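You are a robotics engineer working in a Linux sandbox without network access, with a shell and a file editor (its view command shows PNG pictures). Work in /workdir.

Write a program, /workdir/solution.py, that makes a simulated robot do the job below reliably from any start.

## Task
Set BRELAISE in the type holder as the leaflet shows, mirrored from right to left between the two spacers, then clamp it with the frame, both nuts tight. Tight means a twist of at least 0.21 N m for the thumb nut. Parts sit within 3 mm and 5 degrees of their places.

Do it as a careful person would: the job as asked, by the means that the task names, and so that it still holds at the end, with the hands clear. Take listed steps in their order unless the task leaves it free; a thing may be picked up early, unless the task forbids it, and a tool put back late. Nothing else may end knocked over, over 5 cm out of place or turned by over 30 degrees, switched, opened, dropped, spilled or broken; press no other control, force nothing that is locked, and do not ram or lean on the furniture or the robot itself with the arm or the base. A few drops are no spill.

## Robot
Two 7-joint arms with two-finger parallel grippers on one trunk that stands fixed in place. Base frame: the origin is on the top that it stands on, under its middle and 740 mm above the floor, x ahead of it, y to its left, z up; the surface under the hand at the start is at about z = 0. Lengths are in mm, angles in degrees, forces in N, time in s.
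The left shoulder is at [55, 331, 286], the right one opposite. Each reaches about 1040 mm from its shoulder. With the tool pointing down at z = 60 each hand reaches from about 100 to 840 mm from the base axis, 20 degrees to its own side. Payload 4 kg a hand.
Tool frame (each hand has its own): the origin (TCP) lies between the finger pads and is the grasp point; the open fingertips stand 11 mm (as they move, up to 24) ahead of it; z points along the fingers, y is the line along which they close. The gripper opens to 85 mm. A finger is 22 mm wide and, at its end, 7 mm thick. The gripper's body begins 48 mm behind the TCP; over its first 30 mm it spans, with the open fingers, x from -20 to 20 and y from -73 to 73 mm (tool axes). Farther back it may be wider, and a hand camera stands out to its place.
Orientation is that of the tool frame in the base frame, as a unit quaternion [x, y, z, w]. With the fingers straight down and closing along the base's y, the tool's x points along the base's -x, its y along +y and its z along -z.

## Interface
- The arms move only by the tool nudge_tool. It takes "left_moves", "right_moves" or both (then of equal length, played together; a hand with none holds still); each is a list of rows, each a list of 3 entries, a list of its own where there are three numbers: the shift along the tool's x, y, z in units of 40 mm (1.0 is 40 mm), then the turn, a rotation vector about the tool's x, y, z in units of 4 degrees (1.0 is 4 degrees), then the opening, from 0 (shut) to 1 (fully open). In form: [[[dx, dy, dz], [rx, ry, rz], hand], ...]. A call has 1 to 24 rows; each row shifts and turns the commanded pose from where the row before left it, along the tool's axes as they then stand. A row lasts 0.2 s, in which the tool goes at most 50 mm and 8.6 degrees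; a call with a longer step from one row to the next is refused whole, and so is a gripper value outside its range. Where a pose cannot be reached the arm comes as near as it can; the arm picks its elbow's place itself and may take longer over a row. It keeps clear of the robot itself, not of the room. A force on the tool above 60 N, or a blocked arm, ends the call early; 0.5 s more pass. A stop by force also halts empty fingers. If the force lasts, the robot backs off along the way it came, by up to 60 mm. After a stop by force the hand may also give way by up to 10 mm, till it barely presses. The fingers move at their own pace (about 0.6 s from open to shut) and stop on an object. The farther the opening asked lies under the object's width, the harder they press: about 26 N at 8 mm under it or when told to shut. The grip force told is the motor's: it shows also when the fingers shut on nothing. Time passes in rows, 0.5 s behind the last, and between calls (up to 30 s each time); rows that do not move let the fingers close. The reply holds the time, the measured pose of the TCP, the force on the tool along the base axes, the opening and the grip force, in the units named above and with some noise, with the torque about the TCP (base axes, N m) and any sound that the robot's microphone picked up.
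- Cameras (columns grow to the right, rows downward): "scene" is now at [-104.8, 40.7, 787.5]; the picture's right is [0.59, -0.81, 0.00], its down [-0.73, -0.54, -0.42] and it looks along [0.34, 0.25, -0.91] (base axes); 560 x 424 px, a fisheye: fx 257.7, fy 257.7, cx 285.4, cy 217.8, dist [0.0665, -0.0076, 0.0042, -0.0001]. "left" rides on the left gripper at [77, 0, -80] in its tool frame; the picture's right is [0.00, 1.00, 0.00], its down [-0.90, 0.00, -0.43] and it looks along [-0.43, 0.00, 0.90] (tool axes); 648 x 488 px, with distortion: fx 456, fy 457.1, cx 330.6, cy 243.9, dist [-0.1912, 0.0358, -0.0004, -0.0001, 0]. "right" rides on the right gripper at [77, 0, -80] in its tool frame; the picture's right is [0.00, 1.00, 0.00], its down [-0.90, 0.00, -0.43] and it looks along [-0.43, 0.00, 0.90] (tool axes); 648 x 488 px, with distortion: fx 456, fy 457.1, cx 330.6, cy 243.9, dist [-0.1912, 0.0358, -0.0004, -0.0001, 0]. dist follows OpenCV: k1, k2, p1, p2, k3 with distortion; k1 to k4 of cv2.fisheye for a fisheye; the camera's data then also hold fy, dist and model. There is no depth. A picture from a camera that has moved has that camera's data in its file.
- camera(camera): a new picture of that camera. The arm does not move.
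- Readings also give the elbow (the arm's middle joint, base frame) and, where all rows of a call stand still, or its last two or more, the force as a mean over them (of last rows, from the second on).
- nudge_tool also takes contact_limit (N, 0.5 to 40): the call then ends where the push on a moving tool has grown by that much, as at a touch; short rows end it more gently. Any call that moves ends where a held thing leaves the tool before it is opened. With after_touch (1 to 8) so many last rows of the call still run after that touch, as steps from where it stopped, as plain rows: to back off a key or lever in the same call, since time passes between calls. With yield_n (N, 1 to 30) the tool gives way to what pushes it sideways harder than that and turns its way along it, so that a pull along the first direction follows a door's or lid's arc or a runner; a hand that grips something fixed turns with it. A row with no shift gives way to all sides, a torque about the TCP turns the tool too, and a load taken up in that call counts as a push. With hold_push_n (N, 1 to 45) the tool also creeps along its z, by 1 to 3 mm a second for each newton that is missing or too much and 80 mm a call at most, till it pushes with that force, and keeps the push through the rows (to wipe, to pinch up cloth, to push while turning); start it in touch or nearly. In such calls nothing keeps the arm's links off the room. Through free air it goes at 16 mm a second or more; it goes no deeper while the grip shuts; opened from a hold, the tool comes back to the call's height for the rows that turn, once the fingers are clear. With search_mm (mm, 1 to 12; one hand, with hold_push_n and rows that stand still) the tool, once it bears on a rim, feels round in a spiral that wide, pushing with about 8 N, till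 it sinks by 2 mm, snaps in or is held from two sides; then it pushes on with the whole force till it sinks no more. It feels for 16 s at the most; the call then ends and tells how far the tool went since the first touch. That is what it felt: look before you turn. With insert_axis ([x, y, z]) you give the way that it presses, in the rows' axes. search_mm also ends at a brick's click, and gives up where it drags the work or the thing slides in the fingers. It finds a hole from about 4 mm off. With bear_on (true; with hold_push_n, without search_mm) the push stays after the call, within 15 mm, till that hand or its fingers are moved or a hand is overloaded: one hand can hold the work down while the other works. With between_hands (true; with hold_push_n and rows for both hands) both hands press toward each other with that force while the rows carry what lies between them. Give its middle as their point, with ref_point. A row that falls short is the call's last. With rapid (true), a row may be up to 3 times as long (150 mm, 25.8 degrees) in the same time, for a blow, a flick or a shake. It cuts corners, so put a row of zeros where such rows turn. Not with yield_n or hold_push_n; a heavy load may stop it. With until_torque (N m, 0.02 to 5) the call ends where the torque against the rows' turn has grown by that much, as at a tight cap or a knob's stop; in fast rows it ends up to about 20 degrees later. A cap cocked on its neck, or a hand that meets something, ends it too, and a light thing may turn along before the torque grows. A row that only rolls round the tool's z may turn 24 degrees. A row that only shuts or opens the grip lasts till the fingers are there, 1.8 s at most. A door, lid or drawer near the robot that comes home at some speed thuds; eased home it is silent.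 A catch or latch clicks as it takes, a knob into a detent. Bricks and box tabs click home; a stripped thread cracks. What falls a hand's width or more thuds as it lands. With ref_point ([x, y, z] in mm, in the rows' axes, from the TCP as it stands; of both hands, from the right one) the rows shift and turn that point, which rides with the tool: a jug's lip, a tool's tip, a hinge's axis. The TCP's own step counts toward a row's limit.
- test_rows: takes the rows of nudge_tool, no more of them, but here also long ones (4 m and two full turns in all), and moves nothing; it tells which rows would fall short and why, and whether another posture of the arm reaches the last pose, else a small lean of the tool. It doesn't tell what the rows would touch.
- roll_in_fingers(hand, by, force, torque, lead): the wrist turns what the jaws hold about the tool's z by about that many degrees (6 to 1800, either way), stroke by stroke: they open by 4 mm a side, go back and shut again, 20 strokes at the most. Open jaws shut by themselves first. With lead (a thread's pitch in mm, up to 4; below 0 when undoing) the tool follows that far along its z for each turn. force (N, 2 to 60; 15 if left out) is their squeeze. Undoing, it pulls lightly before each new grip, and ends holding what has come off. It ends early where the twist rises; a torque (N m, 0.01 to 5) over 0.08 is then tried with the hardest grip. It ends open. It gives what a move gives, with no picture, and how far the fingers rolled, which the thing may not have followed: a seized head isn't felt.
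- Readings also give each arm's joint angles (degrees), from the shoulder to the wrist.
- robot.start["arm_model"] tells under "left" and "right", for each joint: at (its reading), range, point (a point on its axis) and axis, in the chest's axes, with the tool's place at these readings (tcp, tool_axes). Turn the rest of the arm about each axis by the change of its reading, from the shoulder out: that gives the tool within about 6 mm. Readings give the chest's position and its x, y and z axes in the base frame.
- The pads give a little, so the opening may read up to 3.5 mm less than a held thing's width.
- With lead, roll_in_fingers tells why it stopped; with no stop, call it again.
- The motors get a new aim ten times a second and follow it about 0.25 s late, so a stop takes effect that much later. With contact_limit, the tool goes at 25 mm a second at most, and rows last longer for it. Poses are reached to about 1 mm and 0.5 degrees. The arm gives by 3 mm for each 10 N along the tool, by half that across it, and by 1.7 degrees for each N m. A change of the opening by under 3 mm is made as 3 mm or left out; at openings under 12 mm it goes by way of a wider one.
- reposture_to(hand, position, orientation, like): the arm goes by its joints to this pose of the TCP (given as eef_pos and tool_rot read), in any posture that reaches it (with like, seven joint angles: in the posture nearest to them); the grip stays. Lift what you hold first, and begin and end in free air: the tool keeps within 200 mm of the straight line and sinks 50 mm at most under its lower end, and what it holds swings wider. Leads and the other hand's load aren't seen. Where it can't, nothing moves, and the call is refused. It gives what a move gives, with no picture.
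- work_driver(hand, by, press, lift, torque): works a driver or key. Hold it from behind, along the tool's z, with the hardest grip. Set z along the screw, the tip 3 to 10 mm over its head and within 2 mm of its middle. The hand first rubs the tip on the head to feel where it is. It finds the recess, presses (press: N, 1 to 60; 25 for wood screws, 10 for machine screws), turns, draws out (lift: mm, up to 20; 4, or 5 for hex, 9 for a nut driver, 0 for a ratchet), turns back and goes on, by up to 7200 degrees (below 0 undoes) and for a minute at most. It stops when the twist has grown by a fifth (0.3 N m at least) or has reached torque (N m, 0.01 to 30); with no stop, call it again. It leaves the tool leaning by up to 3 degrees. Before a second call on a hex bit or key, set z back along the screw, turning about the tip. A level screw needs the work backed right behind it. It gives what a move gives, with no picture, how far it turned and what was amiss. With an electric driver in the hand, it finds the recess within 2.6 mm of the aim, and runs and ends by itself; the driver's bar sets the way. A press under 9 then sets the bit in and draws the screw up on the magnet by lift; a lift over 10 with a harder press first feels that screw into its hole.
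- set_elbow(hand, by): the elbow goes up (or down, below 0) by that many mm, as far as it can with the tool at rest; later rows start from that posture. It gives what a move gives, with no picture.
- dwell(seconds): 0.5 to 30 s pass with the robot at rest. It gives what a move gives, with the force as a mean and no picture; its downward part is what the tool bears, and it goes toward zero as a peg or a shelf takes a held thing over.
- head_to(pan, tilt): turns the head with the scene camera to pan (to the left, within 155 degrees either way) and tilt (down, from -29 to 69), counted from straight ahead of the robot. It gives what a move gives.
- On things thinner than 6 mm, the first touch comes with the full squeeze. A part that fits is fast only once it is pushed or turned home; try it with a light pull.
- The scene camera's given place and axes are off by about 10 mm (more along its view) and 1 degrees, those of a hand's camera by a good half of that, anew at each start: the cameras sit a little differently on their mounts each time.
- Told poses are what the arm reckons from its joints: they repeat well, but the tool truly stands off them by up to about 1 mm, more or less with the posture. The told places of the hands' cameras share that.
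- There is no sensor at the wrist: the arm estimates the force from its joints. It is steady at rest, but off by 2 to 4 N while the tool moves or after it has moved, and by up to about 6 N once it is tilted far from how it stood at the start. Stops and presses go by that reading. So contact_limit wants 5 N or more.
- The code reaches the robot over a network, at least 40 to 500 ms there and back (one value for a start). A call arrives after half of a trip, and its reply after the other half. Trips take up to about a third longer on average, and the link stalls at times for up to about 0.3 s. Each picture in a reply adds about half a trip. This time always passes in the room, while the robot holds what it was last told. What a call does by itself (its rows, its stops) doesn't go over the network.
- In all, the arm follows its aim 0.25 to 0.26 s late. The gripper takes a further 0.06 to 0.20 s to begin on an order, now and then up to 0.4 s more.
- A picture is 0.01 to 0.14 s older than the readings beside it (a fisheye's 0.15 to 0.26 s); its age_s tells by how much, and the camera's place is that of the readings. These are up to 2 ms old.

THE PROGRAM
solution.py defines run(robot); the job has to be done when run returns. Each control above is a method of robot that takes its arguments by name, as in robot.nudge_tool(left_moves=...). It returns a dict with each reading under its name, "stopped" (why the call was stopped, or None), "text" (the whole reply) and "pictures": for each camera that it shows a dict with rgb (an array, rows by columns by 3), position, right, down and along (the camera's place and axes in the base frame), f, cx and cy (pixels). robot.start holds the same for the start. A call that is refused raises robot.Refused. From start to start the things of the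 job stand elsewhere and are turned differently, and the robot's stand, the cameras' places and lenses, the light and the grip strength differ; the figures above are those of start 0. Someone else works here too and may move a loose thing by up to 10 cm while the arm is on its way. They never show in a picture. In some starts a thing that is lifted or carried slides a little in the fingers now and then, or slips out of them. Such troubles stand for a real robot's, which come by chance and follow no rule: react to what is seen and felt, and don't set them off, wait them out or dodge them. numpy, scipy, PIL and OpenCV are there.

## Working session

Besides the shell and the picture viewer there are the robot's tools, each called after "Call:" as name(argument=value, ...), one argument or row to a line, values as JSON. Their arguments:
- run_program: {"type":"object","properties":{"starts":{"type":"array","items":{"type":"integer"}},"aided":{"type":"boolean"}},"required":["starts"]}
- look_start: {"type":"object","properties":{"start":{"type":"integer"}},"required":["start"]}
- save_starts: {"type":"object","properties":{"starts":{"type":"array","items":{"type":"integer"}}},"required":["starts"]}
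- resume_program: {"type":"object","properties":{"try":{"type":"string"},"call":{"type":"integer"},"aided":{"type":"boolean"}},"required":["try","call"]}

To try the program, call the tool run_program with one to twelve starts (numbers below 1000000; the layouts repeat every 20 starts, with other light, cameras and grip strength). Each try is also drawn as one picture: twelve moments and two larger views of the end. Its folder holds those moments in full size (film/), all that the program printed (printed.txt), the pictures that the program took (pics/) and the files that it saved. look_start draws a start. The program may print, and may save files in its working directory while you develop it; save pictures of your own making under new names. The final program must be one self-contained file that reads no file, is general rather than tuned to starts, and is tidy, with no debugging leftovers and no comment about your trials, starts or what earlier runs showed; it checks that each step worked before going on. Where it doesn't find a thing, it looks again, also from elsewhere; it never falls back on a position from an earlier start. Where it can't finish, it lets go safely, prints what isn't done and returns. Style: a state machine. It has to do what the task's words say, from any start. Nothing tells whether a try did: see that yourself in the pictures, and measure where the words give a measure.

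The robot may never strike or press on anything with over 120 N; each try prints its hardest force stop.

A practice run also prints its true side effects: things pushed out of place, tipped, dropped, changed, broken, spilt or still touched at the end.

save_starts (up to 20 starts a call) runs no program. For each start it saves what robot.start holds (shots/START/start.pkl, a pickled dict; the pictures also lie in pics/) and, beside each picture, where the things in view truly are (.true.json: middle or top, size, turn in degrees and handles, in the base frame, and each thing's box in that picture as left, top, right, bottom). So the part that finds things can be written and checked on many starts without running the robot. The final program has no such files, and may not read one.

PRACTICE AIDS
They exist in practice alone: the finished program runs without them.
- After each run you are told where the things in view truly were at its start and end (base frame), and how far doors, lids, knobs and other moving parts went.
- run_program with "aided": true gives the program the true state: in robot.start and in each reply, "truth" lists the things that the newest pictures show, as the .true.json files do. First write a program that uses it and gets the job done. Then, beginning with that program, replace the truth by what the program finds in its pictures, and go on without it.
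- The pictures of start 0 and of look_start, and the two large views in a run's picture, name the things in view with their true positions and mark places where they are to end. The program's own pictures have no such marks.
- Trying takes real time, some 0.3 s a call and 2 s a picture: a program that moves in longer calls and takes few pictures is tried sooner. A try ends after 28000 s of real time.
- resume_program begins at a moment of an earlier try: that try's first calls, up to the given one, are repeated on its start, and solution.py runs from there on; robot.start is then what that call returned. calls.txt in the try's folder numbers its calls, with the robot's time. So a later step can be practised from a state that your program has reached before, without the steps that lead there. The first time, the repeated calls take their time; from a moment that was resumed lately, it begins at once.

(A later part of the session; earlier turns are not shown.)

```bash
cd /workdir/dev; wc -l p*.py dbg*.py ld.py; cat build.sh resume.sh
```

```text
    15 p0_head.py
   113 p1_geom.py
   277 p2_arm.py
   295 p3_cam.py
   178 p4_things.py
   338 p5_see.py
   251 p6_bench.py
   289 p7_plan.py
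   192 p8_hands.py
   255 p9_job.py
    23 dbg.py
    66 dbg2.py
    82 ld.py
  2374 total
#!/bin/bash
# build.sh [dbg]
cd /workdir/dev
cat p0_head.py p1_geom.py p2_arm.py p3_cam.py p4_things.py p5_see.py p6_bench.py p7_plan.py p8_hands.py p9_job.py > /tmp/sol.py
if [ "$1" != "" ]; then cat dbg.py dbg2.py >> /tmp/sol.py; [ "$2" != "" ] && cat $2 >> /tmp/sol.py; fi
python -m py_compile /tmp/sol.py && cp /tmp/sol.py ../solution.py && wc -l ../solution.py
#!/bin/bash
# resume.sh RUN CALL STATE [extra.py]  -> solution.py that goes on from that snapshot
cd /workdir/dev
python - "$1" "$2" "$3" > /tmp/res.py <<'P'
import sys,base64,zlib
run,n,st=sys.argv[1:4]
d=base64.b64encode(zlib.compress(open('/workdir/runs/%s/s%04d_%s.st'%(run,int(n),st),'rb').read())).decode()
print('''
def run(robot):
    _N[0]=%s; j=_load(robot,%r); j.link=j.hands.link
    if '_exp' in globals(): return _exp(j)
    j.run(State.%s)
'''%(n,d,st.upper()))
P
[ "$4" != "" ] && cat $4 >> /tmp/res.py
./build.sh dbg /tmp/res.py
```

```bash
cd /workdir/dev; cat p0_head.py p9_job.py
```

```text
"""Set BRELAISE in the foil type holder, clamp it with the frame and tighten both thumb nuts."""

from collections import Counter
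from dataclasses import dataclass, replace
from enum import Enum, auto
from functools import cached_property, lru_cache
from itertools import product
from operator import itemgetter

import cv2
import numpy as np
from numpy.linalg import inv, norm
from scipy.spatial.distance import cdist
from scipy.spatial.transform import Rotation



# ---------------------------------------------------------------------------------------------
# The job, as a state machine
# ---------------------------------------------------------------------------------------------

STEPS = [*ROW, FRAME, NUT, NUT]
MOST_TROUBLES = 8       # for each step
MOST_STATES = 90        # for each step


class State(Enum):
    SURVEY = auto()
    CHOOSE = auto()
    SEARCH = auto()
    APPROACH = auto()
    GRASP = auto()
    SET_DOWN = auto()
    SET_BLOCK = auto()
    LAY_FRAME = auto()
    SCREW_NUT = auto()
    CHECK = auto()
    RECOVER = auto()
    FINISH = auto()
    DONE = auto()


class Job:
    """Each state is a method that returns the next state. Any trouble leads to RECOVER."""

    def __init__(self, robot):
        self.robot = robot
        self.hands = Hands(robot)
        self.bench = self.planner = None
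        self.move = None
        self.last_seen = None
        self.troubles = Counter()
        self.states = Counter()

    def run(self):
        state = State.SURVEY
        while state is not State.DONE:
            self.states[self.step] += 1
            if self.states[self.step] == MOST_STATES or self.troubles[self.step] == MOST_TROUBLES:
                state = State.FINISH
            try:
                state = getattr(self, state.name.lower())()
            except (Trouble, self.robot.Refused) as trouble:
                print(f"{state.name}: {trouble}")
                self.troubles[self.step] += 1
                state = State.DONE if state is State.FINISH else State.RECOVER

    @property
    def step(self):
        return len(self.bench.mounted) if self.bench else -1

    @property
    def place(self):
        """The part of this step, at its pose on the holder."""
        return place_of(self.step)

    @property
    def goal(self):
        """The same in the base frame."""
        return Thing(self.place.shape, self.bench.holder.pose @ self.place.pose)

    def survey(self):
        hands = self.hands
        for arm in hands.arms:
            hands.park(arm)
        for pan, tilt in ((0, 62), (25, 58), (-25, 58), (0, 48), (50, 62), (-50, 62)):
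            table, things = read_scene(hands.survey(pan, tilt))
            if any(thing.shape is HOLDER for thing in things):
                self.bench = hands.bench = Bench(table, things)
                self.planner = Planner(self.bench, hands.arms)
                return State.CHOOSE
        raise Trouble("the type holder isn't to be seen")

    def choose(self):
        bench = self.bench
        if self.step == len(STEPS):
            return State.FINISH
        if bench.holder.doubt:
            self.hands.look_at(bench.holder.middle(), 290)
            return State.CHOOSE
        shape = self.place.shape
        parts = [part for part in bench.loose if part.shape is shape]
        if not parts and shape.name in LETTERS:
            parts = [part for part in bench.loose if part.shape in UNREAD and not part.upright()]
        if not parts:
            return State.SEARCH
        self.move = self.planner.best_move(parts, self.goal, self.hands.arm)
        return State.APPROACH

    def search(self):
        bench = self.bench
        home = bench.large.get(TYPE_TRAY if self.place.shape in ROW else CLAMP_TRAY, bench.holder)
        point = bench.next_unseen(home.middle() if self.last_seen is None else self.last_seen)
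        if point is None:
            bench.forget_seen()
            raise Trouble(f"the {name_of(self.place.shape)} isn't to be seen")
        self.hands.look_at(point)
        return State.CHOOSE

    def approach(self):
        move, hands = self.move, self.hands
        self.last_seen = move.part.middle()
        arm = hands.engage(move.arm)
        arm.opening = move.opening
        hands.go(move.tool() @ shift(z=-HOVER))
        hands.observe()
        part = self.bench.again(move.part)
        if part:
            move.part = part
            if self.planner.clearance(arm, move.tool(), move.grasp.width, move.opening, self.bench.boxes([part])) > -0.3:
                return State.GRASP
        self.bench.forget_seen()
        return State.CHOOSE

    def grasp(self):
        move, hands, arm = self.move, self.hands, self.hands.arm
        tool = move.tool()
        arm.move(tool @ shift(z=-28), step=14)
        if arm.line(tool, step=5, contact_limit=10):
            raise Trouble(f"the fingers met something beside the {name_of(move.part.shape)}")
        arm.grip(0)
        if not -5 < arm.width() - move.grasp.width < 3 + 3 * (move.part.shape in UNREAD):
            raise Trouble(f"the fingers missed the {name_of(move.part.shape)}")
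        self.bench.loose.remove(move.part)
        hands.hold(Thing(move.part.shape, centred(inv(arm.pose()) @ move.part.pose, inv(move.grasp.tool))))
        arm.move(raised(arm.aim, move.part), step=12)
        if not move.mounts:
            return State.SET_DOWN
        return {FRAME: State.LAY_FRAME, NUT: State.SCREW_NUT}.get(move.part.shape, State.SET_BLOCK)

    def set_down(self):
        hands, arm = self.hands, self.hands.arm
        ways = self.planner.mountings(self.goal)
        goal = None
        for _ in range(4):
            part = Thing(hands.held.shape, arm.pose() @ hands.held.pose)
            if goal and self.bench.boxes().distance(goal.corners()).min() > 20:
                break
            goal = self.planner.stage(arm, part, Grasp(inv(hands.held.pose), arm.width(), 0), ways)
            if not goal:
                raise Trouble(f"there is no room to set down the {name_of(part.shape)}")
            hands.go(raised(goal.pose @ inv(hands.held.pose), goal))
            hands.observe()
        tool = goal.pose @ inv(hands.held.pose)
        arm.move(shift(z=8) @ tool, step=14)
        arm.line(shift(z=-1) @ tool, step=2.5, contact_limit=8)
        self.bench.loose.append(goal)
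        self.last_seen = goal.middle()
        hands.release(12)
        hands.observe()
        return State.CHOOSE

    def set_block(self):
        hands, place, row = self.hands, self.place, self.bench.mounted
        slack = max(place_of(self.step - 1).pose[0, 3] - row[-1].pose[0, 3], 0) if row else 0
        space = 3.0 if self.step == len(ROW) - 1 else 5.0
        beside = shift(-space - slack) @ place.pose
        depth = HOLDER_TOP - CHANNEL_FLOOR
        hands.go(hands.tool_for(shift(z=CARRY_HEIGHT - CHANNEL_FLOOR) @ beside))
        hands.observe()
        hands.align(shift(z=depth + 4) @ beside, [1.2, 0.35, 1.2, 1, 1.5, 0.7])
        if self.step == len(ROW) - 1:
            hands.shift_by(x=space + slack + 1.2)
        hands.lower_into(9, [(0, 0), (0, 0), (0, 0.7), (0, -1.4), (0.8, 0.7)])
        hands.shift_by(x=2.5 - hands.miss(place.pose)[0], z=1.5 - hands.miss(place.pose)[2])
        hands.shift_by(z=-3)
        if np.abs(hands.miss(place.pose)[:3]).max() > 3:
            raise Trouble(f"the {name_of(place.shape)} doesn't seat")
        return self.let_go(9)

    def lay_frame(self):
        hands, place = self.hands, self.place
        hands.go(hands.tool_for(shift(z=35) @ place.pose))
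        hands.observe()
        hands.align(shift(z=STUD_TOP + 3 - HOLDER_TOP) @ place.pose, [0.5, 0.35, 1.2, 0.7, 0.5, 0.2])
        hands.lower_into(8, [(0, 0), (0, 0), (1, 0), (-2, 0)])
        hands.observe()
        hands.shift_by(z=-1 - hands.miss(place.pose)[2])
        hands.observe()
        hands.miss(place.pose)
        return self.let_go(12)

    def screw_nut(self):
        hands, arm, place = self.hands, self.hands.arm, self.place
        boxes = self.bench.boxes()
        _, tool = self.planner.rolling(arm, self.goal.pose, Grasp(inv(hands.held.pose), 28, 0), boxes)
        seat = inv(self.bench.holder.pose) @ tool @ hands.held.pose
        over = STUD_TOP + 3 - seat[2, 3]
        hands.go(hands.tool_for(shift(z=over + 20) @ seat))
        hands.observe()
        hands.align(shift(z=over) @ seat, [0.4, 0.4, 1.2, 1, 1, 9])
        hands.shift_by(z=-6)
        hands.miss(seat)
        hands.observe()
        for _ in range(4):
            hands.link.call("roll_in_fingers", hand=arm.name, by=720, force=15, torque=0.3, lead=1.0)
            hands.link.picture(arm.name)
        arm.aim, arm.opening = arm.pose(), arm.width()
        return self.let_go(9)

    def let_go(self, spare):
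        self.bench.mounted.append(self.place)
        self.hands.release(spare)
        return State.CHECK

    def check(self):
        """Make sure that the part just let go sits in its place."""
        bench, hands = self.bench, self.hands
        where = bench.on_holder()[-1].middle()
        seen = bench.see_mounted(hands.observe(), -1)
        if not seen and (view := hands.look_at(where, 220)):
            seen = bench.see_mounted(view, -1)
        part = bench.mounted.pop()
        bench.forget_seen()
        self.last_seen = None if seen else where
        if not seen:
            raise Trouble(f"the {name_of(part.shape)} isn't in its place")
        bench.mounted.append(seen)
        return State.CHOOSE

    def recover(self):
        hands, arm = self.hands, self.hands.arm
        if not self.bench:
            return State.SURVEY
        if self.move:
            self.planner.failed.append((self.move.arm, self.move.tool()))
        arm.follow([arm.aim] * 3)
        if hands.holds():
            hands.rise(arm)
            hands.observe()
            return State.SET_DOWN
        if hands.held:
            self.last_seen = arm.aim[:3, 3]
            self.bench.forget_seen()
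        if arm.aim[2, 3] < 100:
            hands.release(9)
        hands.hold(None)
        hands.observe()
        return State.CHOOSE

    def finish(self):
        hands = self.hands
        hands.go(shift(z=120) @ hands.arm.aim)
        for shape in STEPS[max(self.step, 0):]:
            print(f"Not done: {name_of(shape)}")
        return State.DONE


def run(robot):
    Job(robot).run()
```

```bash
cd /workdir/dev; cat p8_hands.py
```

```text
# ---------------------------------------------------------------------------------------------
# Skills of the working hand
# ---------------------------------------------------------------------------------------------

SAFE_HEIGHT = 52.0      # above every part that may lie about unseen
UNSEEN_PARTS = Thing(Shape("unseen", [slab(3000, 3000, 0, 34)], None), np.eye(4))
UNSEEN_ROOM = Boxes([slab(400, 1600, 0, 280, x=560)])


class Hands:
    """One arm works while the other is parked beside the table."""

    def __init__(self, robot):
        self.link = Link(robot)
        self.arms = left, right = [Arm(self.link, name) for name in ("left", "right")]
        left.other, right.other = right, left
        self.arm = left
        self.bench = None
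        self.held = None    # the part in the fingers, with its pose in the tool frame
        self.sure = True    # the newest picture showed how it sits there
        self.looks = []     # where the camera stood when it looked for something

    def hold(self, part):
        self.held = part
        self.arm.load = part and load_spheres(part.shape, part.pose)

    def holds(self):
        return self.held is not None and self.arm.width() > 6

    def aloft(self, arm, tool):
        """A pose, raised until hand and load clear what may lie on the table."""
        spheres = hand_spheres(round(max(arm.opening, arm.width()), 1))
        spheres = spheres if arm.load is None else np.vstack([spheres, arm.load])
        lowest = (apply(tool, spheres[:, :3])[:, 2] - spheres[:, 3]).min()
        return shift(z=max(SAFE_HEIGHT - lowest, 0)) @ tool

    def rise(self, arm):
        """Go straight up into the clear, as far as the arm can."""
        tool = self.aloft(arm, arm.aim)
        why = arm.line(tool, step=14) if tool[2, 3] > arm.aim[2, 3] + 1 else None
        arm.expect(why != "out of reach" and why)

    def go(self, tool, arm=None):
        """Rise, travel and come down to a pose."""
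        arm = arm or self.arm
        distance, angle = gap(arm.aim, tool)
        if distance > 20 or angle > 12:
            self.rise(arm)
            arm.travel(self.aloft(arm, tool), self.bench.boxes(extra=[UNSEEN_PARTS]))
        arm.move(tool)

    def park(self, arm):
        if arm.parked:
            return
        if self.bench:
            self.go(arm.parking, arm)
        else:
            arm.move(shift(z=max(350 - arm.aim[2, 3], 0)) @ arm.aim)
            arm.travel(arm.parking, UNSEEN_ROOM)
        arm.parked = True

    def engage(self, arm):
        self.park(arm.other)
        self.arm, arm.parked = arm, False
        if not arm.camera.calibrated:
            self.calibrate()
        return arm

    def calibrate(self):
        """Find the place of the hand's camera from its fingers, seen against bare table."""
        arm, boxes = self.arm, self.bench.boxes(extra=[UNSEEN_PARTS])
        for x, y, _ in self.bench.spots(70, [arm.shoulder + [400, 0, 0], self.bench.holder.middle()])[:8]:
            tools = shift(x, y, 105) @ turn(Z, range(0, 360, 30)) @ DOWN @ shift(55)
            angles, fits = arm.inverse(tools)
            for k in np.argsort(strain(angles) + np.abs(angles - arm.angles()).max(1)):
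                if fits[k] and arm.room(angles[k], boxes, FULL_OPENING) > 0:
                    self.go(tools[k])
                    shots = []
                    for opening in (FULL_OPENING, 38):
                        arm.grip(opening, 4)
                        shots.append((self.link.picture(arm.name), arm.width()))
                    if arm.camera.calibrate(shots):
                        return
                    break
        raise Trouble(f"the {arm.name} camera doesn't show its fingers plainly")

    def survey(self, pan, tilt):
        """The head's view of the table."""
        self.link.call("head_to", pan=pan, tilt=tilt)
        self.link.call("dwell", seconds=0.5)
        picture = self.link.picture("scene")
        view = View(picture, told_pose(picture))
        view.hide_capsules(self.arm.body() + self.arm.capsules() + self.arm.other.capsules())
        return view

    def observe(self):
        """Take a picture with the working hand, and bring what is known up to date."""
        arm = self.arm
        view = arm.camera.view(self.link.picture(arm.name), arm.pose(), arm.width())
        view.hide_capsules(arm.body() + arm.other.capsules())
        if self.held:
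            seen = see_held(view, self.held)
            self.sure = seen is not None
            self.hold(seen or self.held)
            for box in Thing(self.held.shape, view.tool @ self.held.pose).boxes(0.5):
                view.hide(corners_of([box]))
        self.bench.update(view)
        return view

    def look_at(self, point, distance=320):
        """Observe a point from a side not tried before. Returns the view, or None if no camera gets one."""
        leans = [np.eye(4)] + [turn(Z, side) @ turn(Y, tilt) @ turn(Z, -side)
                               for tilt in (18, 36) for side in range(0, 360, 45)]
        turns = np.vstack([lean @ turn(Z, range(0, 360, 20)) @ DOWN for lean in leans])
        options = []
        for arm in self.arms:
            cameras = turns @ arm.camera.mount
            sights = cameras[:, :3, :3] @ [0, -0.12, 1]
            eyes = point - distance * sights
            tools = turns.copy()
            tools[:, :3, 3] = eyes - cameras[:, :3, 3]
            angles, fits = arm.inverse(tools)
            cost = 0.5 * np.abs(angles - arm.angles()).max(1) + tilt_of(tools) + 300 * (1 + sights[:, 2])
            cost += strain(angles) + 60 * (arm is not self.arm) + 1000 * (sights[:, 2] > -0.7)
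            if self.looks:
                cost += np.maximum(130 - cdist(eyes, self.looks), 0).sum(1)
            options += [(cost[k], arm, tools[k], angles[k], eyes[k]) for k in np.flatnonzero(fits & (cost < 1000))]
        boxes = self.bench.boxes(extra=[UNSEEN_PARTS])
        for _, arm, tool, angles, eye in sorted(options, key=first_of):
            sight = np.linspace(eye, point, 30)
            open_sight = min((to_segment(sight, a, b) - radius).min() for a, b, radius in arm.body()) > 15
            if open_sight and arm.room(angles, boxes, FULL_OPENING) > 5:
                self.engage(arm)
                arm.opening = FULL_OPENING
                self.go(tool)
                self.looks.append(eye)
                return self.observe()
        return None

    def tool_for(self, where):
        """The tool's pose that puts the held part at a pose on the holder."""
        return self.bench.holder.pose @ where @ inv(self.held.pose)

    def miss(self, where):
        """How the held part stands off a pose on the holder, along and about the holder's axes."""
        return untwist(inv(self.bench.holder.pose @ where) @ self.arm.pose() @ self.held.pose)

    def align(self, where, tolerance):
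        """Bring the held part to a pose on the holder, by pictures and the arm's readings."""
        for _ in range(3):
            self.arm.move(self.tool_for(where), step=10)
            before = self.tool_for(where)
            self.observe()
            if not self.sure:
                raise Trouble(f"the {name_of(self.held.shape)} doesn't sit right in the fingers")
            if max(gap(before, self.tool_for(where))) < 1.5:
                break
        self.steer(where, tolerance)

    def steer(self, where, tolerance):
        """Make up for what the arm falls short of a pose on the holder."""
        goal = self.bench.holder.pose @ where
        for _ in range(4):
            miss = self.miss(where)
            if (np.abs(miss) < tolerance).all():
                return
            self.arm.move(goal @ twist(-0.7 * miss) @ inv(goal) @ self.arm.aim)

    def shift_by(self, x=0.0, y=0.0, z=0.0, step=2.5):
        """Shift gently along the holder's axes; the arm gives way to what it meets."""
        total = self.bench.holder.pose[:3, :3] @ [x, y, z]
        self.arm.expect(self.arm.line(shift(*total) @ self.arm.aim, step))

    def lower_into(self, depth, tries):
        """Lower the held part into a close fit. Where it lands on the rim, try these offsets (x, y)."""
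        for x, y in tries:
            self.shift_by(x, y)
            self.shift_by(z=-depth)
            if self.arm.lag()[2] < 2:
                return
            self.shift_by(z=depth)
        raise Trouble(f"the {name_of(self.held.shape)} doesn't go in")

    def release(self, spare):
        """Open the fingers a little, draw back along them and rise."""
        arm = self.arm
        arm.grip(arm.width() + spare, 3)
        self.hold(None)
        why = arm.line(arm.aim @ shift(z=-HOVER), step=14)
        arm.expect(why != "out of reach" and why)
```

```bash
cd /workdir/dev; cat p1_geom.py p2_arm.py
```

```text
# ---------------------------------------------------------------------------------------------
# Poses (4 x 4 matrices, mm and degrees)
# ---------------------------------------------------------------------------------------------

X, Y, Z = 0, 1, 2


def turn(axis, degrees):
    """Pose, or array of poses, turned about one axis."""
    angle = np.radians(np.asarray(degrees, float))
    out = np.zeros(angle.shape + (4, 4))
    i, j = (axis + 1) % 3, (axis + 2) % 3
    out[..., axis, axis] = out[..., 3, 3] = 1
    out[..., i, i] = out[..., j, j] = np.cos(angle)
    out[..., j, i] = np.sin(angle)
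    out[..., i, j] = -np.sin(angle)
    return out


def shift(x=0.0, y=0.0, z=0.0):
    out = np.eye(4)
    out[:3, 3] = x, y, z
    return out


def pose(rotation, position):
    out = shift(*position)
    out[:3, :3] = rotation
    return out


def flat(x, y, z, yaw):
    return shift(x, y, z) @ turn(Z, yaw)


def twist(step):
    """Pose from a shift and a rotation vector, six numbers in all."""
    return pose(cv2.Rodrigues(np.radians(step[3:6]))[0], step[:3])


def untwist(matrix):
    return np.r_[matrix[:3, 3], Rotation.from_matrix(matrix[:3, :3]).as_rotvec(degrees=True)]


def apply(matrix, points):
    return np.asarray(points, float) @ np.swapaxes(matrix[..., :3, :3], -1, -2) + matrix[..., None, :3, 3]


def yaw_of(matrix):
    return np.degrees(np.arctan2(matrix[1, 0], matrix[0, 0]))


def wrap(degrees, period=360):
    return (degrees + period / 2) % period - period / 2


def gap(a, b):
    """Distance and angle between two poses."""
    step = untwist(inv(a) @ b)
    return norm(step[:3]), norm(step[3:])


def apart(a, b):
    """Distance between two poses as seen from above."""
    return norm(a[:2, 3] - b[:2, 3])


def between(a, b, count):
    """Evenly spaced poses on the straight way from a (left out) to b."""
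    step = untwist(inv(a) @ b)
    return [a @ twist(step * k / count) for k in range(1, count + 1)]


def to_segment(points, a, b):
    along = np.clip(((points - a) * (b - a)).sum(-1) / np.maximum(((b - a) ** 2).sum(-1), 1e-9), 0, 1)
    return norm(points - a - along[..., None] * (b - a), axis=-1)


DOWN = turn(Y, 180)


class Boxes:
    """Oriented boxes, each given as the pose of its middle and its size."""

    def __init__(self, boxes):
        self.inverse = inv(np.array([middle for middle, _ in boxes]))
        self.middle = np.array([middle[:3, 3] for middle, _ in boxes])
        self.half = np.array([size for _, size in boxes], float) / 2

    def distance(self, points, within=80.0):
        """Distance of each point from the nearest box, told up to `within`."""
        out = np.full(len(points), within)
        near = cdist(self.middle, points) < (norm(self.half, axis=1) + within)[:, None]
        box, point = np.nonzero(near)
        local = np.einsum("nij,nj->ni", self.inverse[box, :3, :3], points[point]) + self.inverse[box, :3, 3]
        beyond = np.abs(local) - self.half[box]
        np.minimum.at(out, point, norm(np.maximum(beyond, 0), axis=1) + np.minimum(beyond.max(1), 0))
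        return out

    def hides(self, points, eye):
        """Whether a box lies between each point and the eye."""
        start = apply(self.inverse, points)
        way = apply(self.inverse, [eye]) - start + 1e-9
        half = self.half[:, None] - 0.35
        a, b = (-half - start) / way, (half - start) / way
        return (np.maximum(np.minimum(a, b).max(-1), 0) < np.minimum(np.maximum(a, b).min(-1), 1)).any(0)


def corners_of(boxes):
    return np.vstack([apply(middle, list(product(*[(-side / 2, side / 2) for side in size])))
                      for middle, size in boxes])


# ---------------------------------------------------------------------------------------------
# The arms: shape, reach and motion
# ---------------------------------------------------------------------------------------------

FULL_OPENING = 85.0
JOINT_LIMITS = np.array([160, 120, 175, 141.5, 150, 112, 158])
STRAIGHTEST_ELBOW = 24
BODY_MARGIN = 12.5
MAST = [((0, 0, 0), (0, 0, 12), 45), ((-25, 0, 85), (35, 0, 85), 28), ((0, 0, 100), (-160, 0, 750), 28)]


class Trouble(Exception):
    """A step did not work out as planned."""


def fingertip(opening):
    """How far the fingertips stand ahead of the TCP; the fingers swing on a four-bar linkage."""
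    return np.sqrt(57.15 ** 2 - (opening / 2 - 6) ** 2) - 32.45


@lru_cache(256)
def hand_spheres(opening):
    """The hand as spheres (x, y, z, radius, margin) in the tool frame."""
    tip, half = fingertip(opening), opening / 2
    finger = [(x, half + 3.2, tip - back, 3.3, 0) for x in (-7.7, -2.6, 2.6, 7.7) for back in (8, 14, 22, 33)]
    finger += [(x, half + 3.2, tip - 3.3, 3.3, 0) for x in (-6.4, 0, 6.4)]
    finger += [(x, half + y, tip - back, 1, 0) for x in (-10, 10) for y in (1, 5.5) for back in (4.5, 9, 15)]
    finger += [(x, half + 8.5, tip - back, 5.5, 0) for x in (-2.5, 2.5) for back in (11, 19, 28)]
    finger += [(x, half + 7, tip - 44, 9, 1) for x in (-11, 11)]
    finger += [(x, half + 23, tip - 48, 10, 1) for x in (-5, 5)]
    finger += [(0, 50 + 0.15 * opening, back, 13, 1) for back in (-48, -68, -88)] + [(0, 20, -62, 22, 1)]
    finger = np.array(finger)
    body = [(0, 0, -105, 40, 0), (0, 0, -140, 41, 0), (-36, -13, -87, 18, 0), (-36, 13, -87, 18, 0), (81, 0, -89, 22, 4)]
    body += [(54, y, -148, 19, 1) for y in (-30, 0, 30)]
    return np.vstack([finger, finger * [1, -1, 1, 1, 1], body])


class Arm:
    """One arm. Plans keep the elbow straight above the line from shoulder to wrist."""

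    def __init__(self, link, name):
        self.link, self.name = link, name
        start = link.reading
        model = start["arm_model"][name]
        point = np.array(model["point"] + [model["tcp"]]) + start["chest position"]
        axis = np.array(model["axis"])
        self.shoulder = np.array([*point[0, :2], point[1, 2]])
        links = [(point[end] - point[end - 2]) @ axis[end - 1] for end in (3, 5, 7)]
        self.upper, self.fore, self.hand = np.abs(links)
        self.sign = np.ones(7)
        self.sign[::2] = np.sign([axis[0, 2], *links])
        self.side = np.sign(self.shoulder[1])
        self.aim = self.pose()
        self.opening = FULL_OPENING
        self.camera = HandCamera(start["pictures"][name], self.aim)
        self.load = None
        self.parking = shift(*self.shoulder[:2]) @ turn(Z, 80 * self.side) @ flat(380, 0, 300, 180) @ DOWN
        self.parked = False
        self.other = None

    def read(self, what):
        return np.array(self.link.reading[f"{self.name}_{what}"], float)

    def pose(self):
        return pose(Rotation.from_quat(self.read("tool_rot")).as_matrix(), self.read("eef_pos"))

    def angles(self):
        return self.read("joint angles") * self.sign

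    def width(self):
        return float(self.read("gripper_width"))

    def forward(self, angles):
        """Elbow, wrist and tool pose at these joint angles."""
        a = np.moveaxis(angles, -1, 0)
        elbow = shift(*self.shoulder) @ turn(Z, a[0]) @ turn(Y, a[1]) @ shift(z=self.upper)
        wrist = elbow @ turn(Z, a[2]) @ turn(Y, a[3]) @ shift(z=self.fore)
        tool = wrist @ turn(Z, a[4]) @ turn(Y, a[5]) @ turn(Z, a[6] + 180) @ shift(z=self.hand)
        return elbow[..., :3, 3], wrist[..., :3, 3], tool

    def inverse(self, tools, like=None):
        """Joint angles for tool poses, and whether they lie well within the joints' ranges."""
        tools = np.asarray(tools)
        reach = tools[..., :3, 3] - self.hand * tools[..., :3, 2] - self.shoulder
        bend = np.arccos(np.clip(((reach ** 2).sum(-1) - self.upper ** 2 - self.fore ** 2)
                                 / (2 * self.upper * self.fore), -1, 1))
        lean = (np.arctan2(norm(reach[..., :2], axis=-1), reach[..., 2])
                - np.arctan2(self.fore * np.sin(bend), self.upper + self.fore * np.cos(bend)))
        a1, a2, a4 = np.degrees([np.arctan2(reach[..., 1], reach[..., 0]), lean, bend])
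        rest = turn(Y, -a2 - a4) @ turn(Z, -a1) @ tools @ turn(Z, 180)
        a5, a6, a7 = np.degrees([np.arctan2(rest[..., 1, 2], rest[..., 0, 2]),
                                 np.arccos(np.clip(rest[..., 2, 2], -1, 1)),
                                 np.arctan2(rest[..., 2, 1], -rest[..., 2, 0])])
        plain = np.stack([a1, a2, 0 * a1, a4, a5, a6, a7], -1)
        flipped = np.stack([a1, a2, 0 * a1, a4, wrap(a5 + 180), -a6, wrap(a7 + 180)], -1)
        if like is None:
            flip = np.abs(a5) > 90
        else:
            flip = np.abs(flipped - like).sum(-1) < np.abs(plain - like).sum(-1)
        angles = np.where(flip[..., None], flipped, plain)
        fits = (np.abs(angles) <= JOINT_LIMITS).all(-1) & (a4 > STRAIGHTEST_ELBOW)
        return angles, fits & (norm(reach[..., :2], axis=-1) > 110)

    def reaches(self, stroke):
        """Whether the arm can follow strokes (..., poses, 4, 4) in one posture; also the first angles."""
        first, _ = self.inverse(stroke[..., 0, :, :])
        angles, fits = self.inverse(stroke, first[..., None, :])
        smooth = np.abs(angles - first[..., None, :]).max((-1, -2)) < 50
        return fits.all(-1) & smooth & (np.abs(angles[..., 5]).min(-1) > 10), first

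    def capsules(self, parked=False):
        """The arm as it now stands, or as it stands when parked, as capsules (from, to, radius)."""
        angles = self.inverse(self.parking)[0] if parked else self.angles()
        elbow, wrist, tool = self.forward(angles)
        housing = apply(shift(*self.shoulder) @ turn(Z, angles[0]), [(0, -15, 0), (0, 15, 0)])
        across = apply(tool, [(0, -45, -50), (0, 45, -50), (-20, 0, -110), (60, 0, -110), (0, 0, -60)])
        return [(*housing, 47), (self.shoulder, elbow, 50), (elbow, wrist, 48), (wrist, across[4], 46),
                (across[0], across[1], 32), (across[2], across[3], 50), (across[4], tool[:3, 3], 45)]

    @cached_property
    def parked_capsules(self):
        return self.capsules(parked=True)[:3]

    def body(self):
        columns = [(arm.shoulder * [1, 1, 0], arm.shoulder, 46) for arm in (self, self.other)]
        return columns + [(np.array(a, float), np.array(b, float), radius) for a, b, radius in MAST]

    def room(self, angles, boxes, opening, load=None, now=False):
        """The least room that arm, hand and load have; the other arm is taken as parked unless `now`."""
        elbow, wrist, tool = self.forward(np.atleast_2d(angles))
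        spheres = hand_spheres(round(opening, 1))
        count = len(spheres)
        if load is not None:
            spheres = np.vstack([spheres, load])
        hand = apply(tool, spheres[:, :3])
        links = [apply(tool, [(0, 0, -self.hand * k) for k in (0.6, 0.73, 0.86, 1)])]
        links += [(wrist + (elbow - wrist) * k)[:, None] for k in np.linspace(0.15, 1, 7)]
        points = np.concatenate([hand] + links, 1)
        radius = np.r_[spheres[:, 3], [44] * 3, [47] * 8]
        margin = np.r_[spheres[:, 4], [10] * 11]
        free = np.minimum(boxes.distance(points.reshape(-1, 3)).reshape(points.shape[:2]), points[..., 2])
        least = (free - radius - margin).min()
        for a, b, size in self.body() + (self.other.capsules() if now else self.other.parked_capsules):
            least = min(least, (to_segment(points, a, b) - radius).min() - size - BODY_MARGIN)
        own = to_segment(hand[:, :count], self.shoulder, elbow[:, None]) - radius[:count]
        return min(least, own.min() - 48 - BODY_MARGIN)

    def rows(self, poses):
        rows, last = [], self.aim
        for tool in poses:
            step = untwist(inv(last) @ tool)
            rows.append([(step[:3] / 40).tolist(), (step[3:] / 4).tolist(), self.opening / FULL_OPENING])
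            last = tool
        return rows

    def follow(self, poses, **options):
        """Go through these poses, one a row. Returns why the arm stopped early, or None."""
        for first in range(0, len(poses), 24):
            part = poses[first:first + 24]
            reply = self.link.call("nudge_tool", **{f"{self.name}_moves": self.rows(part)}, **options)
            why = reply["stopped"] or ("out of reach" if "out of reach" in reply["text"] else None)
            self.aim = self.pose() if why else part[-1]
            if why:
                return why
        return None

    def line(self, tool, step=25.0, rest=0, **options):
        """Go straight to a pose, at most `step` mm a row, and stand still for `rest` rows."""
        distance, angle = gap(self.aim, tool)
        count = max(1, int(np.ceil(max(distance / step, angle / 8))))
        return self.follow(between(self.aim, tool, count) + [tool] * rest, **options)

    def move(self, tool, step=25.0):
        """Go straight to a pose, where nothing should be in the way."""
        if max(gap(self.aim, tool)) > 0.05:
            self.expect(self.line(tool, step))
            self.expect(norm(self.lag()) > 4.5 and "something is in its way")

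    def lag(self):
        """How far the hand stands off its aim; it gives way to what it presses on."""
        return self.pose()[:3, 3] - self.aim[:3, 3]

    def expect(self, why):
        if why:
            raise Trouble(f"the {self.name} hand was stopped: {why}")

    def grip(self, opening, rest=1):
        self.opening = float(np.clip(opening, 0, FULL_OPENING))
        return self.follow([self.aim] * rest)

    def path(self, corners):
        """Joint angles along a way by the joints, eased at both ends, a row's worth apart."""
        legs = []
        for a, b in zip(corners, corners[1:]):
            fine = a + (b - a) * np.linspace(0, 1, 25)[:, None]
            tools = self.forward(fine)[2]
            distance, angle = np.max([gap(p, q) for p, q in zip(tools, tools[1:])], 0) * 24
            count = int(np.ceil(max(distance / 46, angle / 8, np.abs(b - a).max() / 10, 1)))
            speed = np.r_[0.5, np.ones(count), 0.4, 0.15]
            legs.append(a + (b - a) * (np.cumsum(speed) / speed.sum())[:, None])
        return legs

    def route(self, goal, boxes):
        """Corners, in joint angles, of a clear way from here to the goal."""
        here = self.inverse(self.aim, self.angles())[0]
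        ends = self.forward(np.array([here, goal]))[2]
        opening = max(self.opening, self.width())
        slack = min(0.0, self.room(np.array([here, goal]), boxes, opening, self.load, now=True))

        def clear(a, b):
            span = max(np.abs(b - a)[:4].max() / 1.5, np.abs(b - a)[4:].max() / 4)
            fine = a + (b - a) * np.linspace(0, 1, int(span) + 3)[:, None]
            return self.room(fine, boxes, opening, self.load, now=True) >= slack - 0.5

        if clear(here, goal):
            return [here, goal]
        for rise in (35, 80, 150, 240):
            (up, over), fits = self.inverse(shift(z=rise) @ ends, np.array([here, goal]))
            for corners in ([here, (up + over) / 2, goal], [here, up, goal], [here, over, goal],
                            [here, up, over, goal]):
                if fits.all() and all(clear(a, b) for a, b in zip(corners, corners[1:])):
                    return corners
        chance = np.random.default_rng(0)
        for spread in np.linspace(0.3, 1.5, 150):
            by = here + (goal - here) * chance.random(7) + spread * chance.normal(0, [25, 15, 0, 20, 20, 20, 50])
            by[1] -= 10 * spread
            if (np.abs(by) < JOINT_LIMITS).all() and clear(here, by) and clear(by, goal):
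                return [here, by, goal]
        raise Trouble(f"no clear way for the {self.name} hand")

    def reposture(self, angles):
        tool = self.forward(angles)[2]
        try:
            reply = self.link.call("reposture_to", hand=self.name, position=tool[:3, 3].tolist(),
                                   orientation=Rotation.from_matrix(tool[:3, :3]).as_quat().tolist(),
                                   like=(angles * self.sign).tolist())
        except self.link.robot.Refused:
            return "out of reach"
        self.aim = self.pose() if reply["stopped"] else tool
        return reply["stopped"]

    def travel(self, tool, boxes):
        """Go to a pose on a clear way, and end in the planned posture."""
        goal, _ = self.inverse(tool)
        corners = self.route(goal, boxes)
        if np.abs(self.angles() - corners[0]).max() > 30:
            self.reposture(corners[0])
        why, legs = None, self.path(corners)
        way = np.vstack(legs)
        if np.abs(way[:, 5]).min() > 14 and np.abs(way[:, 6]).max() < 165:
            why = self.follow(list(self.forward(way)[2]) + [tool])
        else:
            for leg in legs:
                parts = int(np.ceil(np.abs(leg[-1] - leg[0])[:6].max() / 60)) or 1
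                for part in np.array_split(leg, parts):
                    why = why or self.reposture(part[-1])
        if why in (None, "out of reach") and (why or np.abs(self.angles() - goal).max() > 22):
            why = self.reposture(goal) and why
        self.expect(why)


class Link:
    """The calls to the robot, with the newest readings."""

    def __init__(self, robot):
        self.robot, self.reading = robot, robot.start

    def call(self, control, **arguments):
        reply = getattr(self.robot, control)(**arguments)
        if "clock" in reply:
            self.reading = reply
        return reply

    def picture(self, camera):
        return self.call("camera", camera=camera)["pictures"][camera]
```

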